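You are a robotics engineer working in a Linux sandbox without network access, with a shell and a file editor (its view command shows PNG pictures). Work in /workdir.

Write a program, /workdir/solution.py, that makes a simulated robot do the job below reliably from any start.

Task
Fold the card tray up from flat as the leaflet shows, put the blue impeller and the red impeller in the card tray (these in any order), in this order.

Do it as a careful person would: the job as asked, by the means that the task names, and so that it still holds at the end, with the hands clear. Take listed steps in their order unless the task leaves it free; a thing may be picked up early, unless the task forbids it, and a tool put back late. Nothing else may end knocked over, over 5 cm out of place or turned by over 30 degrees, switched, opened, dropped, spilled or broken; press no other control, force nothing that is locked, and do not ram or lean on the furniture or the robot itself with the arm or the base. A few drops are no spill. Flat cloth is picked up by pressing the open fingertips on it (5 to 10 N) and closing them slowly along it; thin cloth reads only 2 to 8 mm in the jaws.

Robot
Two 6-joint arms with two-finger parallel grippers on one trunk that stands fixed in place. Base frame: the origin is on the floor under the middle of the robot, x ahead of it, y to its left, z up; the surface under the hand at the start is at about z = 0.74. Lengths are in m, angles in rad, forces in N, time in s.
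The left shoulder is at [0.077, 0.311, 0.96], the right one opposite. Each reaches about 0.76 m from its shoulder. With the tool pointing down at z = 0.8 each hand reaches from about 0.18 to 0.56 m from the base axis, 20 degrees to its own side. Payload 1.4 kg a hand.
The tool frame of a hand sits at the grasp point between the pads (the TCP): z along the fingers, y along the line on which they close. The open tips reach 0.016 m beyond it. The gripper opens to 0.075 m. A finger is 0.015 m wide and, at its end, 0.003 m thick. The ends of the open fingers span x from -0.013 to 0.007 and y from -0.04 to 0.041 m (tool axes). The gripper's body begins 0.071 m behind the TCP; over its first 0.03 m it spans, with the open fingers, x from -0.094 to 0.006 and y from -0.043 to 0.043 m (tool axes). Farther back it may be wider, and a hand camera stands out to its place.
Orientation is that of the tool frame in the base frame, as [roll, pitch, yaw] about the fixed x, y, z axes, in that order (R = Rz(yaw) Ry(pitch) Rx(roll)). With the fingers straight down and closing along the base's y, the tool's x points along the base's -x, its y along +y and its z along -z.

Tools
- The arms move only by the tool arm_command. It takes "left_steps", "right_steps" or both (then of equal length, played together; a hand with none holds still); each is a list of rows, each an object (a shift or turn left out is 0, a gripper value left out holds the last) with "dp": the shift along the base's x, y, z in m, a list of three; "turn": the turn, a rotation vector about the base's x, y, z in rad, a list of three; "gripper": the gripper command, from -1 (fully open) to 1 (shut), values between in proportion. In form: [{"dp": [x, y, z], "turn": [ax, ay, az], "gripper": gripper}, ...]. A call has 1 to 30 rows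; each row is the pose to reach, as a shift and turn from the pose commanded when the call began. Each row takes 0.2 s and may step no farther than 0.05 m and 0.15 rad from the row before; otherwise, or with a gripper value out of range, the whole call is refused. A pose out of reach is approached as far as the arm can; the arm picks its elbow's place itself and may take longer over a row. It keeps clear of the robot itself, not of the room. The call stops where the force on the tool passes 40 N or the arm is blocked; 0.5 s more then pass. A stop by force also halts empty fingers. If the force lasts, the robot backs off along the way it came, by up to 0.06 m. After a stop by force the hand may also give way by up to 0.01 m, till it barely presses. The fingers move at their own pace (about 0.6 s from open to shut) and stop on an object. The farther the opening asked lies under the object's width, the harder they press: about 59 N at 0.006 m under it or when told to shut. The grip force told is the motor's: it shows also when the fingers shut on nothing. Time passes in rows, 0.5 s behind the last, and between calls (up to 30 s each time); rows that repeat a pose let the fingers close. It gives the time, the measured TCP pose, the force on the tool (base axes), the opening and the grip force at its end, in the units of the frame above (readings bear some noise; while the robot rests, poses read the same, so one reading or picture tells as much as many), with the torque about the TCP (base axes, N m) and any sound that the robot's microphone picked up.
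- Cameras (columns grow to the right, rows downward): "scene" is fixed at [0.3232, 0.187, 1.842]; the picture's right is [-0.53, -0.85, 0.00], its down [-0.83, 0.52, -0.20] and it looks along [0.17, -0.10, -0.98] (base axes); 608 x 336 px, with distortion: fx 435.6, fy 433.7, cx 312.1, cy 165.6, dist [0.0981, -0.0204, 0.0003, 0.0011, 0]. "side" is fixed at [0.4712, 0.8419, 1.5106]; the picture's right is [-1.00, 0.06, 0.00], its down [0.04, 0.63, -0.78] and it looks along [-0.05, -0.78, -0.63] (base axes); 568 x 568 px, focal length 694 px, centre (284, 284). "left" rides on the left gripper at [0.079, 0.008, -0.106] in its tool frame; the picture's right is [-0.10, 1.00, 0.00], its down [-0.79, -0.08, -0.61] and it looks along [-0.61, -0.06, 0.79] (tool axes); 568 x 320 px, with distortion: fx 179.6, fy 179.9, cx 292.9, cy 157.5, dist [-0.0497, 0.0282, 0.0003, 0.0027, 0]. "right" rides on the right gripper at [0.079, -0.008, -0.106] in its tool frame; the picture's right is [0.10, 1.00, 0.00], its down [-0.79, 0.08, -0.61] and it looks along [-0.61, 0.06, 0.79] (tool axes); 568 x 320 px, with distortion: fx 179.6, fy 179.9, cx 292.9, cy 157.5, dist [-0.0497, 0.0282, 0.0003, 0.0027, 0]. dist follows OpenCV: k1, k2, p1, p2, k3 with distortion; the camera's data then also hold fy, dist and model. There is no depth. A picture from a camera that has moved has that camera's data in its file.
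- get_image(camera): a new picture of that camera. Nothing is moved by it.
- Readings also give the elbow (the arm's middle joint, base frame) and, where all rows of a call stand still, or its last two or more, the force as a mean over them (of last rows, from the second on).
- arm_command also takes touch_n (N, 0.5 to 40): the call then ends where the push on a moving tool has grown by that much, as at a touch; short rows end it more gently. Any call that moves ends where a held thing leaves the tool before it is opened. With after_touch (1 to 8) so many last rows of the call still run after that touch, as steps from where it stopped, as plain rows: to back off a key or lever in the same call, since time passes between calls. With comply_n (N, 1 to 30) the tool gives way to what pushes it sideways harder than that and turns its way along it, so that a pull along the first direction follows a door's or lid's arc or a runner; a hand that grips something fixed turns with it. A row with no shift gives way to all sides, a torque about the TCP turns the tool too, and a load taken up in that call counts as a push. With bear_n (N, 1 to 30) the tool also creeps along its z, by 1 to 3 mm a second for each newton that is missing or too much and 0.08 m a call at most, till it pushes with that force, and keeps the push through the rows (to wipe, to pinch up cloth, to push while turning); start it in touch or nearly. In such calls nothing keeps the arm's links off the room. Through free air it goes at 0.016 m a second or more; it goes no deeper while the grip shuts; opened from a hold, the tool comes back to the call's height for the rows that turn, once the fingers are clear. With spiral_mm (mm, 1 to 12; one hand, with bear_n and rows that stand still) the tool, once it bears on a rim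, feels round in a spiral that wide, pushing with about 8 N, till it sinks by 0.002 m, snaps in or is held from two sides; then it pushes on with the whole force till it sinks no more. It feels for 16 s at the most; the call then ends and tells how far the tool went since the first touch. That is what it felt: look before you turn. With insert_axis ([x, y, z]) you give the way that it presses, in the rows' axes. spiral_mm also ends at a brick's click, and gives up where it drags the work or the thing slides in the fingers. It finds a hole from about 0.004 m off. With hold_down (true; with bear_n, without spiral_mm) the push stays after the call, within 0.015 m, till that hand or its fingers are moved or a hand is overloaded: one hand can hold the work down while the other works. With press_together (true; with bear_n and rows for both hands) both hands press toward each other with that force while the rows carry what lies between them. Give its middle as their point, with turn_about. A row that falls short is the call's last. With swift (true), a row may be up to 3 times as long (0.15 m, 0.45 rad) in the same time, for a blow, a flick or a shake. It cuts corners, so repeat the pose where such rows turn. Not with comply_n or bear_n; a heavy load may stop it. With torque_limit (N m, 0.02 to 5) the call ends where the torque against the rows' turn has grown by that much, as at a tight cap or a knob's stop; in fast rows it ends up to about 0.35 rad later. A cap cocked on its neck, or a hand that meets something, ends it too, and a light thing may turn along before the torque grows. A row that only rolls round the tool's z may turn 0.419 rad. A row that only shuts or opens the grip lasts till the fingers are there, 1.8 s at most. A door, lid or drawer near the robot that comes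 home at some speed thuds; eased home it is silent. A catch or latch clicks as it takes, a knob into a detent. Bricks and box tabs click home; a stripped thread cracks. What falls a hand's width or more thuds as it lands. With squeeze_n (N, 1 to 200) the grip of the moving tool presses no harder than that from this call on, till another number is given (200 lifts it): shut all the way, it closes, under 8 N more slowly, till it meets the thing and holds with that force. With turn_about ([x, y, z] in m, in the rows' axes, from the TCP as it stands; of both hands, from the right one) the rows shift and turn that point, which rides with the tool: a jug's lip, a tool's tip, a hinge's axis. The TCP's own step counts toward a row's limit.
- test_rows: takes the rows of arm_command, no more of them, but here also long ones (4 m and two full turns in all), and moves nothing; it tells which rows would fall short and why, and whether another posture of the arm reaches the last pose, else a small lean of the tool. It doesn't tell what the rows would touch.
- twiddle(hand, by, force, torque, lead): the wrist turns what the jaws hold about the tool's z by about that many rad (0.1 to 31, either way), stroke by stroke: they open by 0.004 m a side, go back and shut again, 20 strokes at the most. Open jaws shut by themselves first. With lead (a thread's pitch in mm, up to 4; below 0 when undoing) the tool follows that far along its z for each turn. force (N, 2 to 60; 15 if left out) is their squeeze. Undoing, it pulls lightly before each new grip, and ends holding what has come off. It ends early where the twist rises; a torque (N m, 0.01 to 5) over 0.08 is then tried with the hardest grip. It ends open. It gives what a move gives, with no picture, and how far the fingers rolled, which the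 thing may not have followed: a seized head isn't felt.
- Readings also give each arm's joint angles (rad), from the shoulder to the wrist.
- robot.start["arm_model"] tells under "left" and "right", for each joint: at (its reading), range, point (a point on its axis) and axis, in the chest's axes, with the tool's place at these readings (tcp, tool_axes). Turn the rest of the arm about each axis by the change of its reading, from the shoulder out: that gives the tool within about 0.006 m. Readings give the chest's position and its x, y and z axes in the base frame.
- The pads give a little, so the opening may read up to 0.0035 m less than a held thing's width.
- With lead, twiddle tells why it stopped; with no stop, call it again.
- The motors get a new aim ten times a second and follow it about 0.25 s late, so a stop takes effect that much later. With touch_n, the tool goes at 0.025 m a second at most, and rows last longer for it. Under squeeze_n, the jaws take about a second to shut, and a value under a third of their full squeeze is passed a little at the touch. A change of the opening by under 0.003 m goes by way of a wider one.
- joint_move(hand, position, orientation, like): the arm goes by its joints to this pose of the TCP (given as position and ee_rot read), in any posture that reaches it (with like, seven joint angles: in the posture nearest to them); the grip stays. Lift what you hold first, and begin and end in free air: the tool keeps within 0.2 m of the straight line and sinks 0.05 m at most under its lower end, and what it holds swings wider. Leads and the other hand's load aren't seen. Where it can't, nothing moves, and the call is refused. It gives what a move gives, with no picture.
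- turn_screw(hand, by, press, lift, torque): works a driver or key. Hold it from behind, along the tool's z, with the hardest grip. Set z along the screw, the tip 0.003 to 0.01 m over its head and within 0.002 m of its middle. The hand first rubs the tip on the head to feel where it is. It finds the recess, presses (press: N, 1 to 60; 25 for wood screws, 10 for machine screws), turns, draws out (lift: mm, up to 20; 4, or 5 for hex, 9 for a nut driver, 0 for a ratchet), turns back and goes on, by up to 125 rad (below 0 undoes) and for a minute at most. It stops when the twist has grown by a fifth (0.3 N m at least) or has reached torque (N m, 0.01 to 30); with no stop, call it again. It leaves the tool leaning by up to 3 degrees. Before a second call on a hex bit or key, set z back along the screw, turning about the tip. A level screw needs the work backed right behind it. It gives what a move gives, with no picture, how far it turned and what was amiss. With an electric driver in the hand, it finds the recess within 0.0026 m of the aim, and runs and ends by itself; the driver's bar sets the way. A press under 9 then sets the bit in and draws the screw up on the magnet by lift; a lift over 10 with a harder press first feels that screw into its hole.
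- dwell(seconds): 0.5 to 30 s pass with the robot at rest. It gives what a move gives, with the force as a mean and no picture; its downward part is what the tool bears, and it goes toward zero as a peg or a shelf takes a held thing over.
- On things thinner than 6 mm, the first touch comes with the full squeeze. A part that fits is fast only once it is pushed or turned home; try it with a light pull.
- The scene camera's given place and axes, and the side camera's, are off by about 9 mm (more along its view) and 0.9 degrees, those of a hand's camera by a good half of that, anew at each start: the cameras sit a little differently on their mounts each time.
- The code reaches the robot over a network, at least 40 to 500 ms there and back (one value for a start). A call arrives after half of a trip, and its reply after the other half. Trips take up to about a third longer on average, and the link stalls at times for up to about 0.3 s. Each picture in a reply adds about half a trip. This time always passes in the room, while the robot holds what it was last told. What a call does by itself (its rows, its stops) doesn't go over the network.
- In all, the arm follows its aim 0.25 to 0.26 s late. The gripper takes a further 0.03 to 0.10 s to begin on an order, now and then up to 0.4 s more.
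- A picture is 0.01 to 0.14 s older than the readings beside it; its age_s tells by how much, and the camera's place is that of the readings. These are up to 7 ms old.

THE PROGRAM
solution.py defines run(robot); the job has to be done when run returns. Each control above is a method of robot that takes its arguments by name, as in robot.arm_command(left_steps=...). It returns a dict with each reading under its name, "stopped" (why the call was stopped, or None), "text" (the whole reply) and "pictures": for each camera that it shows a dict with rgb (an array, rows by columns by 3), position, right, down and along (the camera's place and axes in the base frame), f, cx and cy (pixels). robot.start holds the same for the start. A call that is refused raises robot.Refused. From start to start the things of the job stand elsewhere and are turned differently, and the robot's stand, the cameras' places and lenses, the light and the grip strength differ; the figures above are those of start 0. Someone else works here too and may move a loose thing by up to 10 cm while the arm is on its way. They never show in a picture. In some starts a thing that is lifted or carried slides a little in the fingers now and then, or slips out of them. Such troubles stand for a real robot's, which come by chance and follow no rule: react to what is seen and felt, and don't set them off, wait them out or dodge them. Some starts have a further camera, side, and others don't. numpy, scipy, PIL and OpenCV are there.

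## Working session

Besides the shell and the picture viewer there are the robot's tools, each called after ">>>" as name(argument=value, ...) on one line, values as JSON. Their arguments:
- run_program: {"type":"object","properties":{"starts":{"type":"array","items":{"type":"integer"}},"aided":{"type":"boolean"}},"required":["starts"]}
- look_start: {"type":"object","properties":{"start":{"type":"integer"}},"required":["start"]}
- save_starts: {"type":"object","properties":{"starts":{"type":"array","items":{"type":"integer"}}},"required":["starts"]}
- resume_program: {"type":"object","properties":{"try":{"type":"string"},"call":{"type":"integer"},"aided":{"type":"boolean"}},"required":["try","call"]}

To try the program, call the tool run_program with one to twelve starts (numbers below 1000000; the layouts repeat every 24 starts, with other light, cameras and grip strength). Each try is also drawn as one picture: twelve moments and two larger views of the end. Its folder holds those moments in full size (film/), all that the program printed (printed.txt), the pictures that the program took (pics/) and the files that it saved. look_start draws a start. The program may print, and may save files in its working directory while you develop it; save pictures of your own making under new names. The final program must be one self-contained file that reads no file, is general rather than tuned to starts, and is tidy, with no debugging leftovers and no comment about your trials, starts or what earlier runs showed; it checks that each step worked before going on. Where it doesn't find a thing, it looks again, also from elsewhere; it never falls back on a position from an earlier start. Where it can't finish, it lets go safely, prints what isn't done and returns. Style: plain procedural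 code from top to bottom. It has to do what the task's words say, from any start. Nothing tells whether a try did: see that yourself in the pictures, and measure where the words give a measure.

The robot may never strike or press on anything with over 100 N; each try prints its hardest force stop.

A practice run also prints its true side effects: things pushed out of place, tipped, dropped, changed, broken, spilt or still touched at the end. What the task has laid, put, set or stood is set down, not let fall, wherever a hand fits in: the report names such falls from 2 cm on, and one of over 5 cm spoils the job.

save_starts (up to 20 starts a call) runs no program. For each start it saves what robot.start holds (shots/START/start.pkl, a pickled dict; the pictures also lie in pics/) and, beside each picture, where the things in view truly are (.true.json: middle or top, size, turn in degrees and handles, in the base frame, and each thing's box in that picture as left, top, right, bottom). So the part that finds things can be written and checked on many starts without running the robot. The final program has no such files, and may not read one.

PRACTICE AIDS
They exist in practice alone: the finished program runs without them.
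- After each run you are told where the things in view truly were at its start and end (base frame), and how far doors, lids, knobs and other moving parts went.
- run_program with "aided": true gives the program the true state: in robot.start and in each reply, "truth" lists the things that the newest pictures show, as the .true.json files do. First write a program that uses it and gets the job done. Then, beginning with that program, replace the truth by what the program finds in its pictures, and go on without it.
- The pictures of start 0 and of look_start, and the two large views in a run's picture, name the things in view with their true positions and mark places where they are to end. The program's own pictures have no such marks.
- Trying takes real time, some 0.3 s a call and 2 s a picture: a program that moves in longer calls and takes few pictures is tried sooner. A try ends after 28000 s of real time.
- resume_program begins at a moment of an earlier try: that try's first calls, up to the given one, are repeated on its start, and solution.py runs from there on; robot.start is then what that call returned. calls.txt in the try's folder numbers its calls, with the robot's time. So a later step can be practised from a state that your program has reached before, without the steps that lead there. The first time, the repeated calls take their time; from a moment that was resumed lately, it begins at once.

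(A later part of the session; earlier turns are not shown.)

View /workdir/v/a.png

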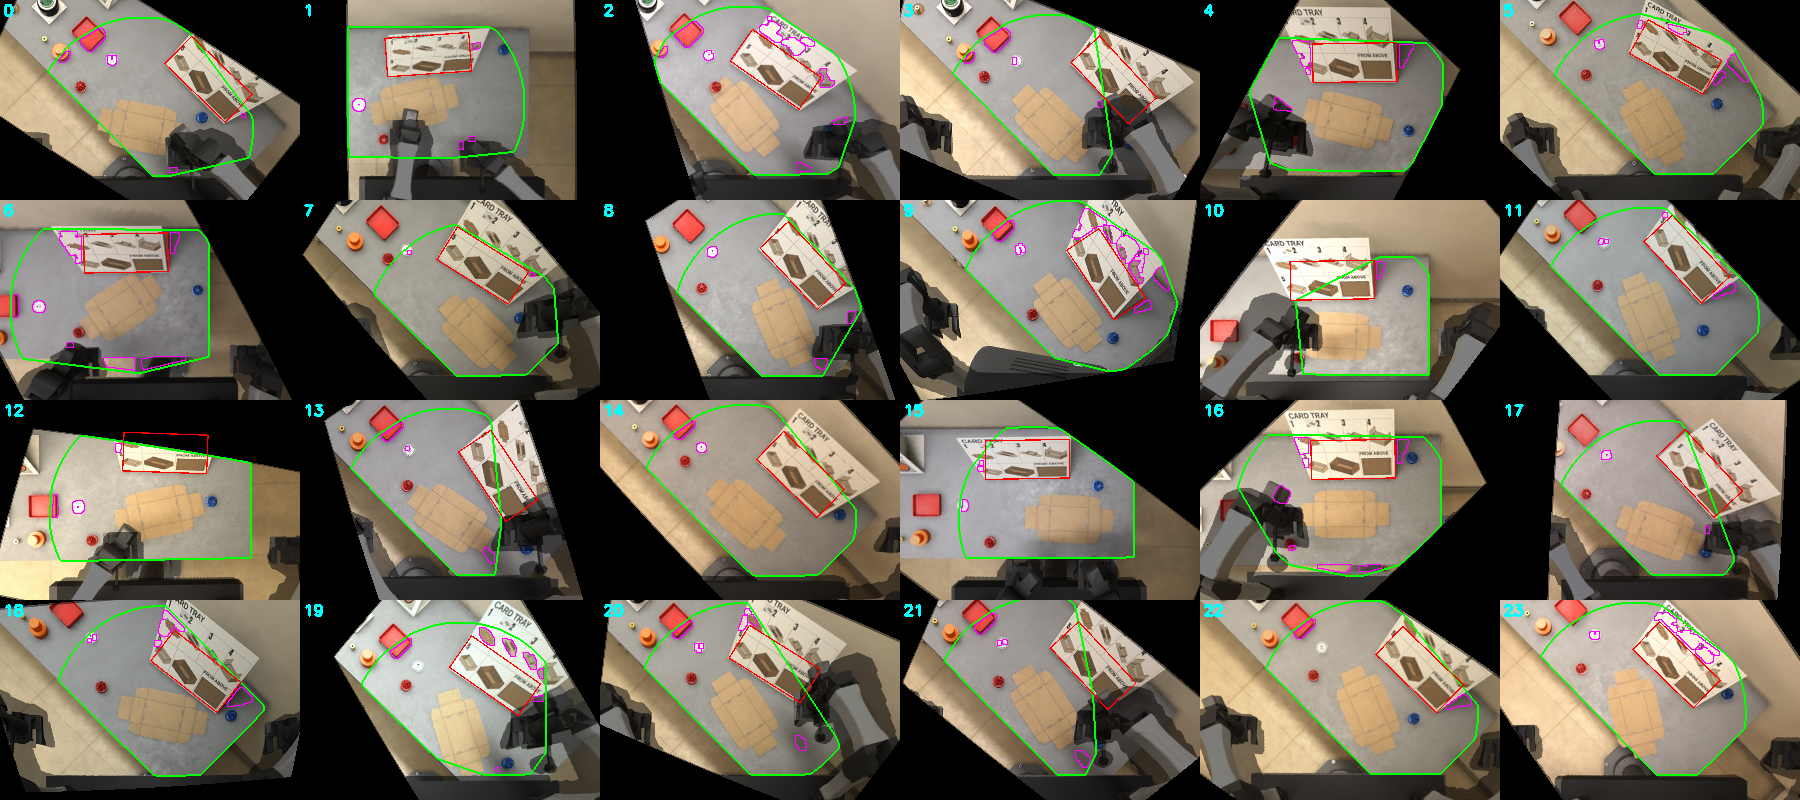

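```bash
cd /workdir && cat dev/mot.py
```

```text
S={};LOG=[]
MASS=[(1,np.array([0,0,0.13]),1.47),(2,np.array([0.12,0,0.055]),0.98),(3,np.array([0,0,-0.05]),0.47),(4,np.array([0,0,-0.01]),0.4),(5,np.array([0,0,-0.07]),0.7)]
AX=[2,1,1,1,0,2]
SAG=np.array([0,0.0007,0.0003,0.009,0.009,0])
FRICTION=np.array([0.005,0.015,0.010,0.009,0.008,0.008])
CAL={'left':dict(off=np.radians([0.18,0.01,-0.5,1.98,1.47,1.39]),base=np.array([6.4,-1.1,0])/1000),
     'right':dict(off=np.radians([0.82,-0.75,0.3,0.68,-3.41,-1.5]),base=np.array([2.5,3.4,0])/1000)}
def grav(h,q):
    L=links(h,q);t=np.zeros(6)
    for j in range(1,5):
        a=L[j][1][:,AX[j]]
        for k,c,m in MASS:
            if k>=j:
                d=L[k][0]+L[k][1]@c-L[j][0];t[j]+=9.81*m*(a[1]*d[0]-a[0]*d[1])
    return t
def true_fk(h,q):
    p,R=fk(h,q+CAL[h]['off']+SAG*grav(h,q));return p+CAL[h]['base'],R
def true_ik(h,p,R):
    q=ik(h,p-CAL[h]['base'],R)
    if q is None: raise ValueError(f'reach {h} {p}')
    q=q-CAL[h]['off']-SAG*grav(h,q)
    if (q<LOW).any() or (q>HIGH).any(): raise ValueError(f'limit {h} {p} {q}')
    return q
def note(r,**kw):
    S['r']=r
    S['now']={h:ik(h,*read_pose(h,r)) for h in HANDS}
    LOG.append({k:v for k,v in r.items() if k not in('pictures','text')}|kw|{'cmd':{h:S['q'][h].copy() for h in HANDS}})
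    return r
def init(robot):
    S['robot']=robot;S['q']={h:ik(h,*read_pose(h,robot.start)) for h in HANDS};note(robot.start)
    S['want']={h:S['q'][h].copy() for h in HANDS};S['lead']={h:np.zeros(6) for h in HANDS}
def send(paths,g={},**kw):
    n=max(len(v) for v in paths.values())
    for a in range(0,n,30):
        args={};last={}
        for h,Q in paths.items():
            p0,R0=fk(h,S['q'][h]);rows=[]
            for k in range(a,min(n,a+30)):
                last[h]=Q[min(k,len(Q)-1)];p,R=fk(h,last[h])
                gg=g.get(h)
                if isinstance(gg,(list,np.ndarray)):gg=gg[min(k,len(gg)-1)]
                rows.append({'dp':list(p-p0),'turn':list(rotvec(R@R0.T))}|({'gripper':float(gg)} if gg is not None else {}))
            args[h+'_steps']=rows
        r=S['robot'].arm_command(**args,**kw)
        S['q'].update(last);note(r,hands=list(paths))
        if r['stopped']:print('STOP',r['stopped'])
        extra=[l for l in r['text'].split('\n') if not l.startswith(('left_','right_','chest','clock','right joints','left joints','truth'))]
        extra=[l for l in extra if not l.startswith('stops so far')]
        if extra:print('   **',extra)
        if r['stopped'] and 'held thing' in r['stopped']:
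            k=a+int(r['stopped'].split('row ')[1].split()[0])-1
            for h in paths:S['q'][h]=S['now'][h].copy()
            return send({h:Q[min(k,len(Q)-1):] for h,Q in paths.items()},{h:(v[min(k,len(v)-1):] if isinstance(v,list) else v) for h,v in g.items()},**kw)
        if r['stopped'] or 'out of reach' in r['text']:
            for h in paths: S['q'][h]=S['now'][h].copy();S['want'][h]=S['now'][h].copy();S['lead'][h]=np.zeros(6)
            raise RuntimeError('short')
    return r
def dense(h,Q,step=0.03,turn=0.11):
    out=[];a=S['want'][h]
    for b in Q:
        P=[fk(h,a+(b-a)*t) for t in np.linspace(0,1,5)]
        n=int(np.ceil(max(1e-3,4*max(max(np.linalg.norm(y[0]-x[0])/step,np.linalg.norm(rotvec(y[1]@x[1].T))/turn) for x,y in zip(P,P[1:])))))
        out+=[a+(b-a)*k/n for k in range(1,n+1)];a=b
    return out
def led(h,Q,comp=1.0):
    out=[];a=S['want'][h];lead=S['lead'][h]
    for b in Q:
        lead=np.clip(lead+np.clip((b-a)*4,-0.014,0.014),-FRICTION*comp,FRICTION*comp);out.append(b+lead);a=b
    S['lead'][h]=lead;S['want'][h]=a
    return out
def jgo(goal,g={},step=0.03,hold=0,comp=1.0,**kw):
    P={h:dense(h,Q if isinstance(Q,list) else [Q],step) for h,Q in goal.items()}
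    return send({h:led(h,Q+[Q[-1]]*hold,comp) for h,Q in P.items()},g,**kw)
TIP=np.array([-0.001,0,0.016])
def qof(h,p,R,tip=TIP): return true_ik(h,np.array(p)-R@tip,R)
def where(h,tip=TIP):
    p,R=true_fk(h,S['now'][h]);return p+R@tip
def line(h,pts,R,tip=TIP,g=None,step=0.01,**kw):
    p,R0=true_fk(h,S['want'][h]);a=p+R0@tip;Q=[]
    Rs=R if isinstance(R,list) else [R]*len(pts)
    for b,R in zip(pts,Rs):
        b=np.array(b);w=rotvec(R@R0.T);n=max(1,int(np.ceil(max(np.linalg.norm(b-a)/step,np.linalg.norm(w)/0.1))))
        Q+=[qof(h,a+(b-a)*k/n,Rot.from_rotvec(w*k/n).as_matrix()@R0,tip) for k in range(1,n+1)];a=b;R0=R
    r=jgo({h:Q},{h:g},step=0.04,**kw)
    print(h[0],'t%.0f'%r['clock'],'want',np.round(loc(a)*1000,1),'is',np.round(loc(where(h,tip))*1000,1),'F',r[h+'_ft_force'],'gap',r[h+'_finger_gap'])
    return r
def grip(h,g,**kw): return send({h:[S['q'][h]]*3},{h:g},**kw)
def snap(c):
    if S.get('dry'):return
    r=S['robot'].get_image(camera=c);p=r['pictures'][c]
    LOG.append({'img':c,'cam':p,'truth':r.get('truth'),'at':S['r']|{'pictures':None}});S['truth']=r.get('truth');return p
def truth(c='scene',tag=''):
    snap(c);t=S['truth'];t=t['things'] if isinstance(t,dict) else t
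    d={x['name']:x for x in t}
    if 'card tray' in d: print(tag,'CARD',d['card tray']['centre'],d['card tray']['yaw'],d['card tray']['tilt'],end=' ')
    print({n[10:]:x['now'] for n,x in sorted(d.items()) if 'now' in x and abs(x['now'])>0.5})
    return d
def W(u,v,z): 
    c=S['card'];return rz(c[2])@[u/1000,v/1000,z/1000]+[c[0],c[1],0.74]
def loc(p):
    c=S['card'];return rz(-c[2])@(p-[c[0],c[1],0.74])
def CR(yaw,pitch=0,roll=0): return rz(S['card'][2])@toolR(yaw,pitch,roll)
def done(): pickle.dump(LOG,open('log.pkl','wb'))
STIFF=np.array([80,80,80,10,10,10.])
def jac(h,q,tip):
    L=links(h,q);p=L[-1][0]+L[-1][1]@tip
    return np.array([np.cross(L[j][1][:,AX[j]],p-L[j][0]) for j in range(6)]).T
def path(h,way,tip=TIP,g=None,step=0.01,df=1.5,hold=0,say=True,**kw):
    """way: list of (p,R,F[,n]) in base"""
    p,R0=true_fk(h,S['want'][h]);a=p+R0@tip;F0=S.setdefault('F',{}).get(h,np.zeros(3));Q=[];D=[]
    for w_ in way:
        b,R,F=np.array(w_[0]),w_[1],np.array(w_[2],float);w=rotvec(R@R0.T)
        n=max(w_[3] if len(w_)>3 else 1,int(np.ceil(max(np.linalg.norm(b-a)/step,np.linalg.norm(w)/0.09,np.linalg.norm(F-F0)/df))))
        for k in range(1,n+1):
            q=qof(h,a+(b-a)*k/n,Rot.from_rotvec(w*k/n).as_matrix()@R0,tip);Q.append(q);D.append(jac(h,q,tip).T@(F0+(F-F0)*k/n)/STIFF)
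        a,R0,F0=b,R,F
    S['F'][h]=F0;Q+=[Q[-1]]*hold;D+=[D[-1]]*hold
    r=send({h:[q+d for q,d in zip(led(h,Q),D)]},{h:g},**kw)
    if say:
        J=jac(h,S['now'][h],tip);w=1/(FRICTION*STIFF);Fe=np.linalg.lstsq(J.T*w[:,None],STIFF*(S['q'][h]-S['now'][h])*w,rcond=None)[0]
        print(h[0],'t%.0f'%r['clock'],'want',np.round(loc(a)*1000,1),'is',np.round(loc(where(h,tip))*1000,1),'F',np.round(rz(-S['card'][2])@Fe,1),state())
    return r
def FC(u,v,z): return rz(S['card'][2])@[u,v,z]
Z=np.zeros(3)

SHORT={'front wall':'F','back wall':'B','left front ear':'lf','left back ear':'lb','right front ear':'rf','right back ear':'rb','left outer wall':'Lo','left wall top':'Lt','left inner wall':'Li','right outer wall':'Ro','right wall top':'Rt','right inner wall':'Ri'}
def things():
    t=S['r'].get('truth') or []
    return {x['name']:x for x in t}
def state():
    d=things();s=' '.join(f"{v}={d['card tray '+k]['now']:.0f}" for k,v in SHORT.items() if 'card tray '+k in d and abs(d['card tray '+k]['now'])>0.5)
    if 'card tray' in d:
        c=d['card tray'];s+=f" @{np.round(loc(np.array(c['centre']))*1000).astype(int)} {c['yaw']:.0f} {c['tilt']}"
    return s
def relocate():
    d=things();c=d['card tray'];a=np.radians(c['yaw'])
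    try:
        v=np.array(d['card tray right outer wall']['pivot'])-d['card tray left outer wall']['pivot'];a=np.arctan2(v[1],v[0])
    except KeyError: pass
    a0=S['card'][2];a=a0+(a-a0+np.pi/2)%np.pi-np.pi/2
    S['card']=(c['centre'][0],c['centre'][1],a)

def gap(h): return S['r'][h+'_finger_gap']
def gcmd(g): return float(np.clip(1-2*g/0.075,-1,1))
def load(h):
    """force the tool exerts, from joint deflection"""
    J=jac(h,S['now'][h],TIP);w=1/(FRICTION*STIFF)
    return np.linalg.lstsq(J.T*w[:,None],STIFF*(S['q'][h]-S['now'][h]-S['lead'][h])*w,rcond=None)[0]
def at(h,tip=TIP):
    tau=STIFF*(S['q'][h]-S['now'][h]-S['lead'][h])
    p,R=true_fk(h,S['now'][h]-SAG*tau);return p+R@tip,R
def K(p,R,F=Z,tip=TIP,g=None,n=1): return dict(p=np.array(p,float),R=R,F=np.array(F,float),tip=np.array(tip,float),g=g,n=n)
def rows(h,keys,step=0.012,df=4,turn=0.09):
    last=S.setdefault('key',{}).get(h)
    p,R0=true_fk(h,S['want'][h]);F0=last['F'] if last else Z;t0=last['tip'] if last else TIP;g0=S.setdefault('g',{}).get(h,-1)
    Q=[];D=[];G=[]
    for k in keys:
        a=p+R0@k['tip'];b=k['p'];w=rotvec(k['R']@R0.T)
        n=max(k['n'],int(np.ceil(max(np.linalg.norm(b-a)/step,np.linalg.norm(w)/turn,np.linalg.norm(k['F']-F0)/df))))
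        if k['g'] is not None:g0=k['g']
        for i in range(1,n+1):
            s=i/n;q=qof(h,a+(b-a)*s,Rot.from_rotvec(w*s).as_matrix()@R0,k['tip']);Q.append(q);G.append(g0)
            D.append((jac(h,q,t0).T@F0*(1-s)+jac(h,q,k['tip']).T@k['F']*s)*(1/STIFF+SAG))
        R0,F0,t0=k['R'],k['F'],k['tip'];p=b-R0@t0
    S['key'][h]=keys[-1];S['g'][h]=g0
    out=[];GG=[];a=S['q'][h]
    for q,d,g in zip(led(h,Q),D,G):
        b=q+d;(p0,R0),(p1,R1)=fk(h,a),fk(h,b);n=int(max(np.linalg.norm(p1-p0)/0.045,np.linalg.norm(rotvec(R1@R0.T))/0.14))+1
        out+=[a+(b-a)*(i+1)/n for i in range(n)];GG+=[g]*n;a=b
    return out,GG
def go(h,keys,step=0.012,df=4,turn=0.09,say='',**kw):
    if S.get('dry'):
        for k in keys:q=qof(h,k['p'],k['R'],k['tip']);S['dry'].append((h,say,q))
        return
    Q,G=rows(h,keys,step,df,turn);r=send({h:Q},{h:G},**kw);k=keys[-1];p,R=at(h,k['tip'])
    print(h[0],'t%.0f'%r['clock'],say,'want',np.round(loc(k['p'])*1000).astype(int),'err',np.round((loc(p)-loc(k['p']))*1000,1),'rot',np.round(np.degrees(rz(-S['card'][2])@rotvec(R@k['R'].T))).astype(int),'F',np.round(rz(-S['card'][2])@load(h)).astype(int),'gap %.1f/%.0f'%(gap(h)*1000,r[h+'_finger_force']),state())
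    return r
def fly(h,p,R,tip=TIP,g=None):
    if S.get('dry'):S['dry'].append((h,'fly',qof(h,p,R,tip)));return
    if g is not None:S.setdefault('g',{})[h]=g
    S.setdefault('key',{})[h]=None
    return jgo({h:qof(h,p,R,tip)},{h:g})
def angle(name):
    inv={v:k for k,v in SHORT.items()};return things()['card tray '+inv[name]]['now']

def wait(t):
    if not S.get('dry'):note(S['robot'].dwell(seconds=t))
```

```bash
cd /workdir && cat dev/sk.py
```

```text
def frame(k): c=S['card'];return np.array([c[0],c[1],0.74]),rz(c[2]+k*np.pi/2)
def pt(f,n,t,z): return f[0]+f[1]@[n,t,z]/1000
def tool(f,face,P,roll): return f[1]@ry(-np.radians(roll))@rz(face*np.pi/2)@ry(-np.radians(P))@DOWN
def sind(a): return np.sin(np.radians(a))
def cosd(a): return np.cos(np.radians(a))
def gc(mm): return gcmd(mm/1000)
def pivot(h,k,D,L,t,face,P,th0,top,sq=11,N=24,a=7):
    f=frame(k);R=lambda r:tool(f,face,P,r);tA=lambda g:np.array([-1,face*g/2,16])/1000
    X=L*cosd(th0)+1.5*sind(th0);g0=min(75,X+a+6);A=lambda z:pt(f,D-a,t,z);r0=-3 if th0<8 else -1.5;F=[0,0,-N]
    share=0.25 if th0<8 else 0
    def both(w,z,F,**kw): return K(A(z)+R(r0)@(tA(w*(1-2*share))-tA(w)),R(r0),F,tip=tA(w*(1-2*share)),**kw)
    go(h,[K(A(L*sind(th0)+15),R(r0),tip=tA(g0),g=gc(g0)),K(A(1),R(r0),tip=tA(g0)),both(g0,3,F,n=2)],df=8,say='press')
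    go(h,[both(X+a,3,F,g=gc(X-6),n=3)],squeeze_n=sq,say='shut')
    g=X+a if S.get('dry') else gap(h)*1000
    go(h,[K(A(3),R(r),F,tip=tA(g-a*0.2*r/30)) for r in np.linspace(r0,top*0.6,6)[1:]],say='pivot')
    go(h,[K(A(3),R(r),F,tip=tA(g-a*0.2*r/30)) for r in list(np.linspace(top*0.6,top,4)[1:])+[top]*5],say='pivot')
    go(h,[K(A(5),R(top*0.6),tip=tA(75),g=-1,n=2),K(A(25),R(0),tip=tA(75))],df=12,turn=0.14,say='free')
def pinch(h,k,t,face,P,th0,sig):
    f=frame(k);R=tool(f,face,P,-sig);up=f[1]@[sind(sig),0,cosd(sig)];out=f[1]@[cosd(sig),0,-sind(sig)]
    edge=lambda th:pt(f,61.5+58*cosd(th)+1.5*sind(th),t,1.5+58*sind(th)-1.5*cosd(th))
    H=min(26,(58*sind(th0)-5.5)/cosd(sig))
    tB=lambda g:np.array([-1,-face*g/2,16])/1000+R.T@up*H/1000
    gp=lambda th:(H*sind(90-sig-th)+3)/cosd(90-sig-th)
    g0=min(72,gp(th0)+22)
    go(h,[K(edge(th0)+out*0.006+up*(H+15)/1000,R,tip=tB(g0),g=gc(g0)),K(edge(th0)+out*0.006,R,tip=tB(g0)),K(edge(th0)-out*0.003,R,tip=tB(g0),n=2)],say='straddle')
    keys=[K(edge(th0)-out*0.003,R,tip=tB(gp(th0)+4),g=gc(gp(th0)+4),n=2)]
    for th in np.linspace(th0,90-sig,7)[1:]: keys.append(K(edge(th),R,[0,0,-5],tip=tB(gp(th)),g=gc(gp(th)-3)))
    keys[-1]['g']=1;keys[-1]['n']=2;go(h,keys,say='close',squeeze_n=200)
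    return np.array([-1,0,16])/1000-R.T@up*(58-H)/1000
def bend(h,k,t,face,P,tip,th,F=6,say='bend',n=1):
    f=frame(k);go(h,[K(pt(f,61.5,t,1.5),tool(f,face,P,th-90),[0,0,-F],tip=tip,n=n)],say=say)
def letgo(h,k,t,face,P,tip,th):
    f=frame(k);R=tool(f,face,P,th-90);p=pt(f,61.5,t,1.5)
    go(h,[K(p,R,tip=tip),K(p,R,tip=tip,g=gc(50),n=2),K(p+[0,0,0.045],R,tip=tip)],say='let go')
def hold(h,k,n,t,yaw,P,N=20):
    f=frame(k);R=f[1]@toolR(yaw,P)
    fly(h,pt(f,n,t,90),R,g=1)
    go(h,[K(pt(f,n,t,15),R),K(pt(f,n,t,1),R),K(pt(f,n,t,2),R,[0,0,-N])],df=7,step=0.02,say='hold')
def unhold(h):
    k=S['key'][h] if not S.get('dry') else None
    if k:go(h,[K(k['p']+[0,0,0.004],k['R'],n=2),K(k['p']+[0,0,0.1],k['R'])],df=10,step=0.025,say='unhold')
def ear(h,k,s,thw,yaw,P,top=140,r=38,w=33):
    f=frame(k);R=f[1]@toolR(yaw,P);up=np.array([0,s*cosd(thw),sind(thw)]);m=np.array([0,-s*sind(thw),cosd(thw)]);n=np.array([1,0,0])
    def key(a,F):
        o=n*sind(a)-m*cosd(a);p=np.array([94.9,s*61.5,1.5])+up*w+(n*cosd(a)+m*sind(a))*r+o*6
        return K(pt(f,*p),R,-F*(f[1]@o))
    k0=key(-25,0);fly(h,k0['p']+[0,0,0.05],R,g=1)
    go(h,[k0]+[key(a,1.5+a/100) for a in np.linspace(0,90,7)],say='ear90',step=0.015)
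    go(h,[key(a,1.5+a/100) for a in np.linspace(90,top,5)[1:]]+[key(top,1.5+top/100)]*6,say='ear top')
    k1=key(top*0.5,0)
    go(h,[key(top*0.85,1),key(top*0.7,0),k1,K(k1['p']+[0,0,0.055],R)],say='ear free',step=0.02)
def ear2(h,k,s,thw,yaw,P,w=28,d=36,back=18):
    f=frame(k);R=f[1]@toolR(yaw,P);up=np.array([0,s*cosd(thw),sind(thw)]);m=np.array([0,-s*sind(thw),cosd(thw)]);n=np.array([1,0,0])
    def key(x,y,Fx=0,Fy=0,**kw): return K(pt(f,*(np.array([94.9,s*61.5,1.5])+up*w+n*x+m*y)),R,f[1]@(n*Fx+m*Fy),**kw)
    k0=key(38,-28);fly(h,k0['p']+[0,0,0.05],R,g=1)
    go(h,[k0,key(38,-8,0,1),key(36,15,-0.5,1.5),key(25,d-4,-1.5,1),key(8,d,-2,0.3)],say='ear90',step=0.015)
    go(h,[key(-back,d,-2.2,0),key(-back,d,-2.2,0,n=6)],say='ear top')
    k1=key(28,d)
    go(h,[key(5,d,-0.5,0),k1,K(k1['p']+[0,0,0.055],R)],say='ear free',step=0.02)
def flap(h,k,face,P,sig=25,t=0):
    f=frame(k);R=lambda r:tool(f,face,P,r);tB=lambda g:np.array([-1,-face*g/2,16])/1000;tA=lambda g:np.array([-1,face*g/2,16])/1000
    def key(u,z,Fn=0,Fz=0,r=-sig,tip=tB(50),**kw): return K(pt(f,u,t,z),R(r),f[1]@[Fn,0,Fz],tip=tip,**kw)
    fly(h,pt(f,190,t,70),R(0),g=-1)
    pivot(h,k,163.1,56,t,face,P,0,30,a=9,N=16);snap('side')
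    go(h,[key(232,40,g=gc(50)),key(230,12),key(228,3,n=2),key(207,3)],say='under')
    arc=lambda a,r:key(98.2+r*cosd(a),1.5+r*sind(a),-1.5*sind(a)-0.5,1.5*cosd(a))
    go(h,[arc(7,108),arc(15,106),arc(25,103)],say='lift');snap('side')
    go(h,[arc(40,98),arc(55,95),arc(70,94)],say='lift')
    go(h,[key(100,95,-2.5,0)],say='up');snap('side')
    go(h,[key(75,90,-4,-2),key(58,75,-2,-4),key(54,66,-1,-5)],say='over');snap('side')
    go(h,[key(54,66,-1,-5,tip=tB(25),g=gc(25),n=2),key(54,66,-1,-5,tip=tB(0),g=1,n=2),key(54,68,-1,-5,r=0,tip=tB(0))],say='shut');snap('side')
    go(h,[key(51,68,-1,-5,r=0,tip=tA(30),g=gc(30),n=2),key(51,68,-1,-5,r=0,tip=tA(60),g=gc(60),n=2)],say='open')
    go(h,[key(53,42,0,-5,r=0,tip=tA(60))],say='down');snap('side')
    go(h,[key(64,27,0,-5,r=0,tip=tA(42),g=gc(40),n=3)],say='down');snap('side')
    go(h,[key(78,20,0,-3,r=0,tip=tA(24),g=gc(22),n=3)],say='down')
    go(h,[key(90,20,0,0,r=0,tip=tA(10),g=gc(4),n=4)],say='click');snap('side')
    go(h,[key(80,20,0,0,r=0,tip=tA(30),g=gc(30),n=3),key(80,100,r=0,tip=tA(30))],say='off');snap('side')
def ear3(h,k,s,face,thw,sig=22,w=32,d=40,back=14):
    f=frame(k);ahead=s*face>0;R=tool(f,face,25 if ahead else 3,-sig);up=np.array([0,s*cosd(thw),sind(thw)]);m=np.array([0,-s*sind(thw),cosd(thw)]);n=np.array([1,0,0])
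    def key(x,y,Fx=0,Fy=0,**kw): return K(pt(f,*(np.array([94.9,s*61.5,1.5])+up*w+n*x+m*y)),R,f[1]@(n*Fx+m*Fy),**kw)
    e=0 if ahead else -8
    k0=key(41,-32+e);fly(h,k0['p']+[0,0,0.05],R,g=1)
    go(h,[k0,key(41,-12+e,0,1),key(40,5+e,-0.3,1.5)],say='ear20',step=0.015)
    go(h,[key(35,20+e,-1,1.3)],say='ear45',step=0.015)
    go(h,[key(24,d-6+e,-1.5,1),key(8,d+e,-2,0.3)],say='ear90',step=0.015)
    go(h,[key(-back,d+e,-2.2,0),key(-back,d+e,-2.2,0,n=6)],say='ear top')
    k1=key(28,d+e)
    go(h,[key(5,d+e,-0.5,0),k1,K(k1['p']+[0,0,0.05],R)],say='ear free',step=0.02)
def over(h,k,face,P,sig=25,t=0):
    f=frame(k);R=lambda r:tool(f,face,P,r);tB=lambda g:np.array([-1,-face*g/2,16])/1000;tA=lambda g:np.array([-1,face*g/2,16])/1000
    def key(u,z,Fn=0,Fz=0,r=-sig,tip=tB(50),**kw): return K(pt(f,u,t,z),R(r),f[1]@[Fn,0,Fz],tip=tip,**kw)
    go(h,[key(75,92,-3.5,-1.5),key(58,76,-2.5,-3.5),key(55,70,-2,-4)],say='over')
    go(h,[key(55,70,-2,-4,tip=tB(25),g=gc(25),n=2),key(55,70,-2,-4,tip=tB(0),g=1,n=2),key(54,71,-2,-4,r=10,tip=tB(0))],say='shut');snap('side')
    go(h,[key(54,71,-2,-4,r=10,tip=tA(20),g=gc(20),n=2),key(54,71,-2,-4,r=10,tip=tA(40),g=gc(40),n=2),key(54,71,-2,-4,r=10,tip=tA(62),g=gc(62),n=3)],say='open')
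    go(h,[key(54,66,-2,-4,r=-15,tip=tA(62))],say='catch');snap('side')
    go(h,[key(54,50,-2.5,-4.5,r=-10,tip=tA(50),g=gc(50),n=3)],say='down');snap('side')
    go(h,[key(58,36,-3.5,-4,r=-8,tip=tA(44),g=gc(43),n=3)],say='down')
    go(h,[key(66,27,-4.5,-3,r=-6,tip=tA(35),g=gc(33),n=3)],say='down');snap('side')
    go(h,[key(78,22,-5,-2,r=-3,tip=tA(22),g=gc(20),n=3)],say='down')
    go(h,[key(90,20,-4,0,r=0,tip=tA(10),g=gc(4),n=4)],say='pinch');snap('side')
    go(h,[key(90,20,0,-12,r=0,tip=tA(10),g=1,n=4)],say='seat');snap('side')
    go(h,[key(90,20,0,0,r=0,tip=tA(10)),key(80,20,0,0,r=0,tip=tA(30),g=gc(30),n=3),key(80,100,r=0,tip=tA(30))],say='off');snap('side')
def over(h,k,face,P,sig=25,t=0):
    f=frame(k);R=lambda r:tool(f,face,P,r);tB=lambda g:np.array([-1,-face*g/2,16])/1000;tA=lambda g:np.array([-1,face*g/2,16])/1000
    def key(u,z,Fn=0,Fz=0,r=-sig,tip=tA(50),**kw): return K(pt(f,u,t,z),R(r),f[1]@[Fn,0,Fz],tip=tip,**kw)
    go(h,[key(150,100,-0.5,tip=tB(50)),key(185,112,tip=tB(50)),key(198,112)],say='leave',step=0.02);snap('side')
    go(h,[key(195,74),key(170,76,-1),key(135,86,-2,0.5),key(100,93,-2.5,0)],say='up',step=0.015)
    go(h,[key(78,88,-3.5,-1.5),key(64,74,-1.5,-4.5)],say='over');snap('side')
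    go(h,[key(58,58,-1.5,-5,r=-14,n=3)],say='down');snap('side')
    go(h,[key(60,42,-2.5,-5,r=-9,tip=tA(44),g=gc(43),n=3)],say='down')
    go(h,[key(68,30,-4,-4,r=-6,tip=tA(35),g=gc(33),n=3)],say='down');snap('side')
    go(h,[key(78,24,-5,-2,r=-3,tip=tA(22),g=gc(20),n=3)],say='down')
    go(h,[key(90,22,-4,0,r=0,tip=tA(10),g=gc(4),n=4)],say='pinch');snap('side')
    go(h,[key(90,22,0,-12,r=0,tip=tA(10),g=1,n=4)],say='seat');snap('side')
    go(h,[key(90,22,0,0,r=0,tip=tA(10)),key(80,22,0,0,r=0,tip=tA(30),g=gc(30),n=3),key(80,100,r=0,tip=tA(30))],say='off');snap('side')
def overbend(h,k,t,face,P,th0,top=158,roll=24):
    f=frame(k);R=lambda r:tool(f,face,P,r);tA=lambda g:np.array([-1,face*g/2,16])/1000
    vA=max(0,61.5+58*cosd(th0)+1.5-70)
    def key(z,r,g,F=(0,0,0),**kw): return K(pt(f,vA,t,z),R(r),f[1]@F,tip=tA(g),g=gc(g),**kw)
    fly(h,pt(f,vA,t,85),R(-2),tip=tA(75),g=-1)
    go(h,[key(12,-2,75),key(2,-2,75,n=2),key(3,-2,75,(0,0,-20))],df=8,step=0.02,say='press')
    gth=lambda th:(0.1+(61.5-vA)*sind(th)/-cosd(th))/(sind(roll)+cosd(roll)*sind(th)/-cosd(th))
    go(h,[key(3,12,75,(-1,0,-22)),key(3,roll,70,(-2,0,-22)),key(3,roll,gth(115),(-4,0,-22),n=2),key(3,roll,gth(130),(-6,0,-24),n=2)],say='roll')
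    go(h,[key(3,roll,gth(a),(-8,0,-24),n=3) for a in(140,150,top)],say='close');wait(4)
    go(h,[key(3,roll,gth(top),(-5,0,-12)),key(3,roll,45,(-2,0,-8),n=2),key(3,roll,75,(0,0,-4),n=2),key(5,5,75),key(80,0,75)],say='off',df=8,step=0.02)
def slide(h,k,t,face,P,pose):
    f=frame(k);R=tool(f,face,P,0);fly(h,pt(f,61.5,t,85),R,g=gc(45))
    go(h,[K(pt(f,61.5,t,32),R),K(pt(f,61.5,t,32),R,g=1,n=4)],say='grab',step=0.02)
    S['card']=pose;f=frame(k);R=tool(f,face,P,0)
    go(h,[K(pt(f,61.5,t,33),R)],say='slid')
    go(h,[K(pt(f,61.5,t,32),R,g=gc(30),n=3),K(pt(f,61.5,t,85),R)],say='let go',step=0.02)
def leaning(f,yaw,ln,lt):
    z=np.array([-ln,-lt,-1.]);z/=np.linalg.norm(z);x=-np.array([cosd(yaw),sind(yaw),0]);x-=z*(x@z);x/=np.linalg.norm(x)
    return f[1]@np.array([x,np.cross(z,x),z]).T
def ear4(h,k,s,yaw,lm,yaw2,lm2,d=40,back=22,thw=86):
    f=frame(k);up=np.array([0,s*cosd(thw),sind(thw)]);m=np.array([0,-s*sind(thw),cosd(thw)]);n=np.array([1,0,0])
    R1=leaning(f,yaw,0.42,s*lm);R2=leaning(f,yaw2,0.42,s*lm2)
    def key(x,y,w,R,Fx=0,Fy=0,**kw): return K(pt(f,*(np.array([94.9,s*61.5,1.5])+up*w+n*x+m*y)),R,f[1]@(n*Fx+m*Fy),**kw)
    k0=key(40,-50,9,R1);fly(h,k0['p']+[0,0,0.07],R1,g=1)
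    go(h,[k0,key(43,-25,9,R1,0,0.5),key(46,-7,9,R1,0,1.3)],say='ear0',step=0.015)
    go(h,[key(46,3,9,R1,-0.3,1.6)],say='ear12',step=0.015)
    go(h,[key(42,20,9,R1,-1,1.5)],say='ear35',step=0.015)
    go(h,[key(28,d-6,20,R2,-1.5,1),key(8,d,32,R2,-2,0.3)],say='ear90',step=0.015)
    go(h,[key(-back,d,34,R2,-2.4,0),key(-back,d,34,R2,-2.4,0,n=6)],say='ear top')
    k1=key(22,d,34,R2)
    go(h,[key(5,d,34,R2,-0.5,0),k1,K(k1['p']+[0,0,0.05],R2)],say='ear free',step=0.02)
def crease(h,k,t,face,P,th0,top=148,r=45):
    f=frame(k);R=lambda a:tool(f,face,P,a)
    def key(a,F,roll,r=r,o=4.5,**kw): return K(pt(f,61.5+r*cosd(a)+o*sind(a),t,1.5+r*sind(a)-o*cosd(a)*0.4),R(roll),f[1]@[-F*sind(a),0,F*cosd(a)],**kw)
    k0=key(th0-22,0,-20);fly(h,k0['p']+[0,0,0.06],R(-20),g=1)
    go(h,[k0,key(th0,1,-20),key(100,3,-12),key(120,4.5,0)],say='push',step=0.015)
    go(h,[key(135,5,0),key(top,6,0,n=3)],say='crease');wait(4)
    go(h,[key(130,2,0),key(105,0,-5),key(80,0,-15),K(key(80,0,-15)['p']+[0,0,0.05],R(-15))],say='off',step=0.02)
def holder(h,k,n,t,face,P,roll,N=20,fly_=True):
    f=frame(k);R=tool(f,face,P,roll)
    if fly_:fly(h,pt(f,n,t,110),R,g=1)
    else:go(h,[K(S['key'][h]['p']+[0,0,0.006],S['key'][h]['R'],n=2)] if not S.get('dry') else [],df=10,say='ease')
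    go(h,[K(pt(f,n,t,12),R),K(pt(f,n,t,1),R,n=3),K(pt(f,n,t,2),R,[0,0,-N])],df=7,step=0.02,say='hold')
def crease(h,k,t,yaw,P0,P1,th0,top=148,r=45):
    f=frame(k);R=lambda a:f[1]@toolR(yaw,P0+(P1-P0)*a)
    def key(a,F,s,r=r,o=5.5,**kw): return K(pt(f,61.5+r*cosd(a)+o*sind(a),t,1.5+r*sind(a)-o*cosd(a)*0.3),R(s),f[1]@[-F*sind(a),0,F*cosd(a)],**kw)
    k0=key(th0-25,0,0);fly(h,k0['p']+[0,0,0.06],R(0),g=1)
    go(h,[k0,key(th0,1,0),key(100,3,0.3),key(120,4.5,0.7)],say='push',step=0.015)
    go(h,[key(135,5,1),key(top,6,1,n=3)],say='crease');wait(4)
    go(h,[key(130,2,1),key(105,0,0.5),key(80,0,0.2),K(key(80,0,0.2)['p']+[0,0,0.05],R(0.2))],say='off',step=0.02)
def inward(f,P,lean=0): return f[1]@rx(-np.radians(lean))@toolR(180,P)
def clamp(h,k,s,n=66,P=30,N=16,th=88,g0=45):
    f=frame(k);R=inward(f,P,s*(90-th));p=lambda w:pt(f,n,s*(61.5+w*cosd(th)),1.5+w*sind(th))
    fly(h,p(90),R,g=gc(g0))
    go(h,[K(p(32),R),K(p(32),R,g=1,n=4)],say='grab',step=0.02,squeeze_n=200)
    go(h,[K(p(32),R,[0,0,-N])],df=6,say='bear')
def unclamp(h):
    if S.get('dry'):return
    k=S['key'][h]
    go(h,[K(k['p'],k['R'],n=2),K(k['p'],k['R'],g=gc(30),n=3),K(k['p']+[0,0,0.07],k['R'])],df=8,step=0.02,say='unclamp')
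def ear5(h,k,s,P=28,thw=87,gp=30,y0=-28):
    f=frame(k);up=np.array([0,s*cosd(thw),sind(thw)]);m=np.array([0,-s*sind(thw),cosd(thw)]);n=np.array([1,0,0])
    def key(x,y,w,lean,g,Fx=0,Fy=0,**kw):
        return K(pt(f,*(np.array([94.9,s*61.5,1.5])+up*w+n*x+m*y)),inward(f,P,s*(lean+90-thw)),f[1]@(n*Fx+m*Fy),tip=np.array([-1,s*g/2,16])/1000,g=gc(g),**kw)
    k0=key(44,y0,12,12,0);fly(h,k0['p']+[0,0,0.07],k0['R'],g=1)
    go(h,[k0,key(48,-7,12,22,0,0,1.2),key(48,4,12,22,0,-0.3,1.5)],say='ear12',step=0.015)
    go(h,[key(44,20,14,18,0,-1,1.5)],say='ear35',step=0.015)
    go(h,[key(34,34,22,0,0,-1.5,1),key(32,35,22,0,30,-1.5,1),key(28,37,22,0,65,-1.5,1,n=2),key(10,40,22,0,65,-2,0.3)],say='ear90',step=0.015)
    go(h,[key(-14,40,22,0,65,-2,-0.7),key(-22,38,22,0,50,-1.8,-1,n=2)],say='ear125')
    go(h,[key(-34,gp,22,0,gp+1.5,-1.2,0,n=3),key(-44,gp-1.5,22,0,gp,-1,0,n=5)],say='ear top',squeeze_n=200)
    go(h,[key(-30,38,22,0,39.5,0,0,n=2),key(-15,47,22,0,47,0,0.5,n=2),key(-8,54,22,0,53,0,1,n=2),key(-8,68,22,0,67,0,1,n=2)],say='ear back')
    go(h,[key(-8,66,22,0,75,n=2),key(-8,66,85,0,75)],say='ear free',step=0.02)
def clamp(h,k,s,n=66,P=30,N=16,th=88,g0=45,pose=None):
    f=frame(k);R=lambda:inward(f,P,s*(90-th));p=lambda w:pt(f,n,s*(61.5+w*cosd(th)),1.5+w*sind(th))
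    fly(h,p(90),R(),g=gc(g0))
    go(h,[K(p(32),R()),K(p(32),R(),g=1,n=4)],say='grab',step=0.02,squeeze_n=200)
    if pose:
        S['card']=pose;f=frame(k);go(h,[K(p(32),R())],say='slid')
    go(h,[K(p(32),R(),[0,0,-N])],df=6,say='bear')
def ear5(h,k,s,P=28,thw=87,gp=26,y0=-28):
    f=frame(k);up=np.array([0,s*cosd(thw),sind(thw)]);m=np.array([0,-s*sind(thw),cosd(thw)]);n=np.array([1,0,0])
    def key(x,y,w,lean,g,Fx=0,Fy=0,**kw):
        return K(pt(f,*(np.array([94.9,s*61.5,1.5])+up*w+n*x+m*y)),inward(f,P,s*(lean+90-thw)),f[1]@(n*Fx+m*Fy),tip=np.array([-1,s*g/2,16])/1000,g=gc(g),**kw)
    k0=key(44,y0,14,12,0);fly(h,k0['p']+[0,0,0.07],k0['R'],g=1)
    go(h,[k0,key(46,-7,14,20,0,0,0.4),key(46,4,14,20,0,0,0.6),key(42,18,16,16,0,-0.3,0.6)],say='ear35',step=0.015)
    go(h,[key(34,28,22,0,0,-0.5,0.4)]+[key(34,28,22,0,g,-0.5,0.4) for g in range(8,65,8)],say='open',step=0.015)
    go(h,[key(24,35,22,0,64,-0.7,0.3),key(10,39,22,0,64,-0.8,0)],say='ear90',step=0.015)
    go(h,[key(-8,40,22,0,62,-0.8,-0.3),key(-18,38,22,0,50,-0.8,-0.5,n=2)],say='ear125')
    go(h,[key(-32,30,22,0,31.5,-0.6,0,n=3),key(-44,gp-1.5,22,0,gp,-0.5,0,n=8)],say='ear top',squeeze_n=200)
    go(h,[key(-30,38,22,0,39.5,0,0,n=2),key(-15,47,22,0,47,0,0.5,n=2),key(-8,54,22,0,53,0,1,n=2),key(-8,68,22,0,67,0,1,n=2)],say='ear back')
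    go(h,[key(-8,66,22,0,75,n=2),key(-8,66,85,0,75)],say='ear free',step=0.02)
def lift(h,k,face,P,sig=25,t=0):
    f=frame(k);R=lambda r:tool(f,face,P,r);tB=lambda g:np.array([-1,-face*g/2,16])/1000
    def key(u,z,Fn=0,Fz=0,r=-sig,tip=tB(50),**kw): return K(pt(f,u,t,z),R(r),f[1]@[Fn,0,Fz],tip=tip,**kw)
    fly(h,pt(f,190,t,90),R(0),g=-1)
    pivot(h,k,163.1,56,t,face,P,0,35,a=9,N=20);snap('side')
    go(h,[key(232,40,g=gc(50)),key(230,12),key(228,3,n=3),key(207,3)],say='under')
    arc=lambda a,r:key(98.2+r*cosd(a),1.5+r*sind(a),-1.5*sind(a)-0.5,1.5*cosd(a))
    go(h,[arc(7,108),arc(15,106),arc(25,103)],say='lift')
    go(h,[arc(40,98),arc(55,95),arc(70,94)],say='lift')
    go(h,[key(100,95,-2.5,0)],say='up');snap('side')
```

```bash
cd /workdir && for f in e10 e11 e12 e13 e14 e15 mk cal2; do echo "#### $f"; cat dev/$f.py; done; cat /tmp/show.sh; ls runs | tail -5; ls runs/034*
```

```text
#### e10
def ang(name,dry): return dry if S.get('dry') else angle(name)
def reloc():
    if not S.get('dry'):relocate()
def wall(h,k,name,t,face,P,top,pose,over,wait_s):
    fly(h,pt(frame(k),90,t,100),tool(frame(k),face,P,0),g=-1)
    for i in range(5):
        reloc();th=ang(name,(0,6,14,20,20)[i])
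        if th>=15:break
        pivot(h,k,61.5,58,t,face,P,th,top)
    for i in range(2):
        reloc();th=ang(name,(15,33)[i])
        tip=pinch(h,k,t,face,P,th,25 if th<25 else 10)
        if th>24:break
        bend(h,k,t,face,P,tip,80);letgo(h,k,t,face,P,tip,65)
    bend(h,k,t,face,P,tip,80,F=0)
    if pose:S['card']=pose;bend(h,k,t,face,P,tip,80,F=0,say='slid')
    bend(h,k,t,face,P,tip,over);wait(wait_s);snap(h);letgo(h,k,t,face,P,tip,78)
def job():
    S['card']=(0.452,0.013,np.radians(90.4))
    wall('right',1,'B',60,-1,18,28,(0.385,-0.03,np.radians(60)),135,5)
    wall('right',3,'F',-40,1,15,35,None,135,5)
    snap('side')
def run(robot):
    init(robot)
    try: job()
    finally: done()
#### e11
def ang(name,dry): return dry if S.get('dry') else angle(name)
def reloc():
    if not S.get('dry'):relocate()
def wall(h,k,name,t,face,P,top,pose,over,wait_s):
    fly(h,pt(frame(k),90,t,100),tool(frame(k),face,P,0),g=-1)
    for i in range(5):
        reloc();th=ang(name,(0,6,14,20,20)[i])
        if th>=15:break
        pivot(h,k,61.5,58,t,face,P,th,top)
    for i in range(2):
        reloc();th=ang(name,(15,33)[i])
        tip=pinch(h,k,t,face,P,th,25 if th<25 else 10)
        if th>24:break
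        bend(h,k,t,face,P,tip,80);letgo(h,k,t,face,P,tip,65)
    bend(h,k,t,face,P,tip,80,F=0)
    if pose:S['card']=pose;bend(h,k,t,face,P,tip,80,F=0,say='slid')
    bend(h,k,t,face,P,tip,over);wait(wait_s);snap(h);letgo(h,k,t,face,P,tip,78)
def job():
    S['card']=(0.39,-0.04,np.radians(59));reloc()
    wall('right',3,'F',-40,1,15,35,None,135,5)
    snap('side')
def run(robot):
    init(robot)
    try: job()
    finally: done()
#### e12
def ang(name,dry): return dry if S.get('dry') else angle(name)
def reloc():
    if not S.get('dry'):relocate()
def job():
    S['card']=(0.36,-0.013,np.radians(54));reloc()
    S['g']={'right':-1,'left':-1}
    fly('right',np.array([0.36,-0.22,0.9]),toolR(45,20),g=1)
    clamp('left',0,1,pose=(0.41,-0.02,np.radians(78)));snap('side');reloc()
    ear5('right',2,1,y0=-48)
    snap('side');reloc()
    ear5('right',2,-1)
    snap('side')
def run(robot):
    init(robot)
    try: job()
    finally: done()
#### e13
def ang(name,dry): return dry if S.get('dry') else angle(name)
def reloc():
    if not S.get('dry'):relocate()
def job():
    S['card']=(0.409,-0.037,np.radians(71));reloc()
    S['g']={'right':gc(50),'left':1}
    if not S.get('dry'):
        f=frame(2);S['want']['right']=qof('right',pt(f,100,0,95),tool(f,1,10,-25),np.array([-1,-25,16])/1000)
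    over('right',2,1,10)
def run(robot):
    init(robot)
    try: job()
    finally: done()
#### e14
def reloc():
    if not S.get('dry'):relocate()
def job():
    S['card']=(0.41,-0.015,np.radians(79));reloc()
    S['g']={'right':-1,'left':1}
    ear5('right',2,-1)
    snap('side');reloc()
    lift('right',2,1,15)
    over('right',2,1,15)
def run(robot):
    init(robot)
    try: job()
    finally: done()
#### e15
def reloc():
    if not S.get('dry'):relocate()
def job():
    S['card']=(0.41,-0.015,np.radians(79));reloc()
    S['g']={'right':gc(33),'left':1}
    h='right';k=2;face=1;P=15;t=0
    f=frame(k);R=lambda r:tool(f,face,P,r);tB=lambda g:np.array([-1,-face*g/2,16])/1000;tA=lambda g:np.array([-1,face*g/2,16])/1000
    def key(u,z,Fn=0,Fz=0,r=0,tip=tA(50),**kw): return K(pt(f,u,t,z),R(r),f[1]@[Fn,0,Fz],tip=tip,**kw)
    go(h,[key(76,24,0,0,tip=tA(24),g=gc(22),n=3)],say='down',squeeze_n=200)
    r=go(h,[key(90,22,0,0,tip=tA(10),g=1,n=6)],say='pinch200',squeeze_n=200)
    if r:print([l for l in r['text'].split('\n') if not l.startswith('truth')])
    go(h,[key(90,22,0,0,tip=tA(10)),key(80,22,0,0,tip=tA(30),g=gc(30),n=3)],say='open')
    go(h,[key(80,80,tip=tA(30))],say='off',step=0.02)
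    R=inward(f,5)
    go(h,[K(pt(f,93,0,72),R,g=1),K(pt(f,93,0,62),R,n=3)],say='top',turn=0.14)
    for N in (6,12,18):
        r=go(h,[K(pt(f,93,0,62),R,[0,0,-N],n=3)],say='press')
    if r:print([l for l in r['text'].split('\n') if not l.startswith('truth')])
    go(h,[K(pt(f,93,0,64),R,n=2),K(pt(f,93,0,90),R)],say='off');snap('side')
def run(robot):
    init(robot)
    try: job()
    finally: done()
#### mk
import sys,pickle,glob,numpy as np
src=open('kin.py').read()+open('mot.py').read()+open('sk.py').read()+open(sys.argv[1]).read()
if len(sys.argv)>2:
    L=[l for l in pickle.load(open(glob.glob(f'../runs/{sys.argv[2]}*')[0]+'/log.pkl','rb')) if 'cmd' in l]
    t=float(sys.argv[3]);l=min(L,key=lambda l:abs(l['clock']-t));print('resume at',l['clock'])
    src=src.replace("note(robot.start)\n","note(robot.start)\n    S['q']={%s}\n"%','.join("'%s':np.array(%s)"%(h,[float(x) for x in l['cmd'][h]]) for h in('left','right')))
open('../solution.py','w').write(src)
ns={};exec(src,ns);ns['S']['dry']=[0]
try: ns['job']()
finally:
    last=None
    for h,say,q in ns['S']['dry'][1:]:
        L=ns['links'](h,q)
        if say!=last:print(h,say,np.round(q,2),'wrist',np.round(L[4][0],2),'j4',np.round(L[3][0],2))
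        last=say
#### cal2
from vis0 import *
from scipy.optimize import least_squares
import sys
F=pickle.load(open(sys.argv[1]+'/fit.pkl','rb'))
MASS=[(1,[0,0,0.13],1.47),(2,[0.12,0,0.055],0.98),(3,[0,0,-0.05],0.47),(4,[0,0,-0.01],0.4),(5,[0,0,-0.07],0.7)]
AX=[2,1,1,1,0,2]
def grav(h,q):
    L=links(h,q);t=np.zeros(6)
    for j in range(6):
        for k,c,m in MASS:
            if k>=j: t[j]+=L[j][1][:,AX[j]]@np.cross(L[k][0]+L[k][1]@c-L[j][0],[0,0,-9.81*m])
    return t
for h in HANDS:
    D=[f for f in F if f['h']==h]
    for d in D:
        p,R=fk(h,d['q']);d['mp']=R.T@(d['cam']['p']-p);d['mR']=R.T@d['cam']['R'];d['g']=grav(h,d['q']);d['W']=np.linalg.cholesky(np.linalg.inv(d['cov']*0.3+np.diag([0.0003**2]*3+[0.001**2]*3))).T
    for mode in range(3):
        def raw(z):
            out=[]
            for d in D:
                q=d['q']+z[:6]+(z[12:18]*d['g'] if mode>0 else 0)+(z[18:24]*np.tanh(d['g']/0.1) if mode>1 else 0)
                p,R=fk(h,q);cp=p+R@(d['mp']+z[6:9]);cR=R@Rot.from_rotvec(z[9:12]).as_matrix()@d['mR']
                c=moved(d['cam'],d['x']);out.append(np.r_[cp-c['p']+z[24:27],rotvec(cR@c['R'].T)])
            return np.array(out)
        def res(z): return np.r_[np.concatenate([d['W']@o for d,o in zip(D,raw(z))]),z[:24]/0.05,z[24:]/0.0005]
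        s=least_squares(res,np.zeros(27),loss='soft_l1');z=s.x
        print(h,mode,'cost',round(s.cost,1),'off deg',np.round(np.degrees(z[:6]),2),'mount',np.round(z[6:9]*1000,1),np.round(np.degrees(z[9:12]),2),'sag mrad/Nm',np.round(z[12:18]*1000,1),'bl',np.round(np.degrees(z[18:24]),2),np.round(z[24:]*1000,1))
        r=raw(z);print('   rms',np.round(np.median(abs(r),0)*1480,1))
        if mode==1:
            for d,o in zip(D,r):print('     ',np.round(o*1000,1),np.round(d['g'],2),np.round(d['q'],2))
cd /workdir; date; d=$(ls -d runs/* | tail -1); echo $d; cut -c1-170 $d/printed.txt | head -${1:-200}; ls $d/pics | grep png | tr '\n' ' '
030_start16
031_start16
032_start16
033_start16
034_start16
calls.txt
film
film.png
log.pkl
pics
printed.txt
solution.py
```

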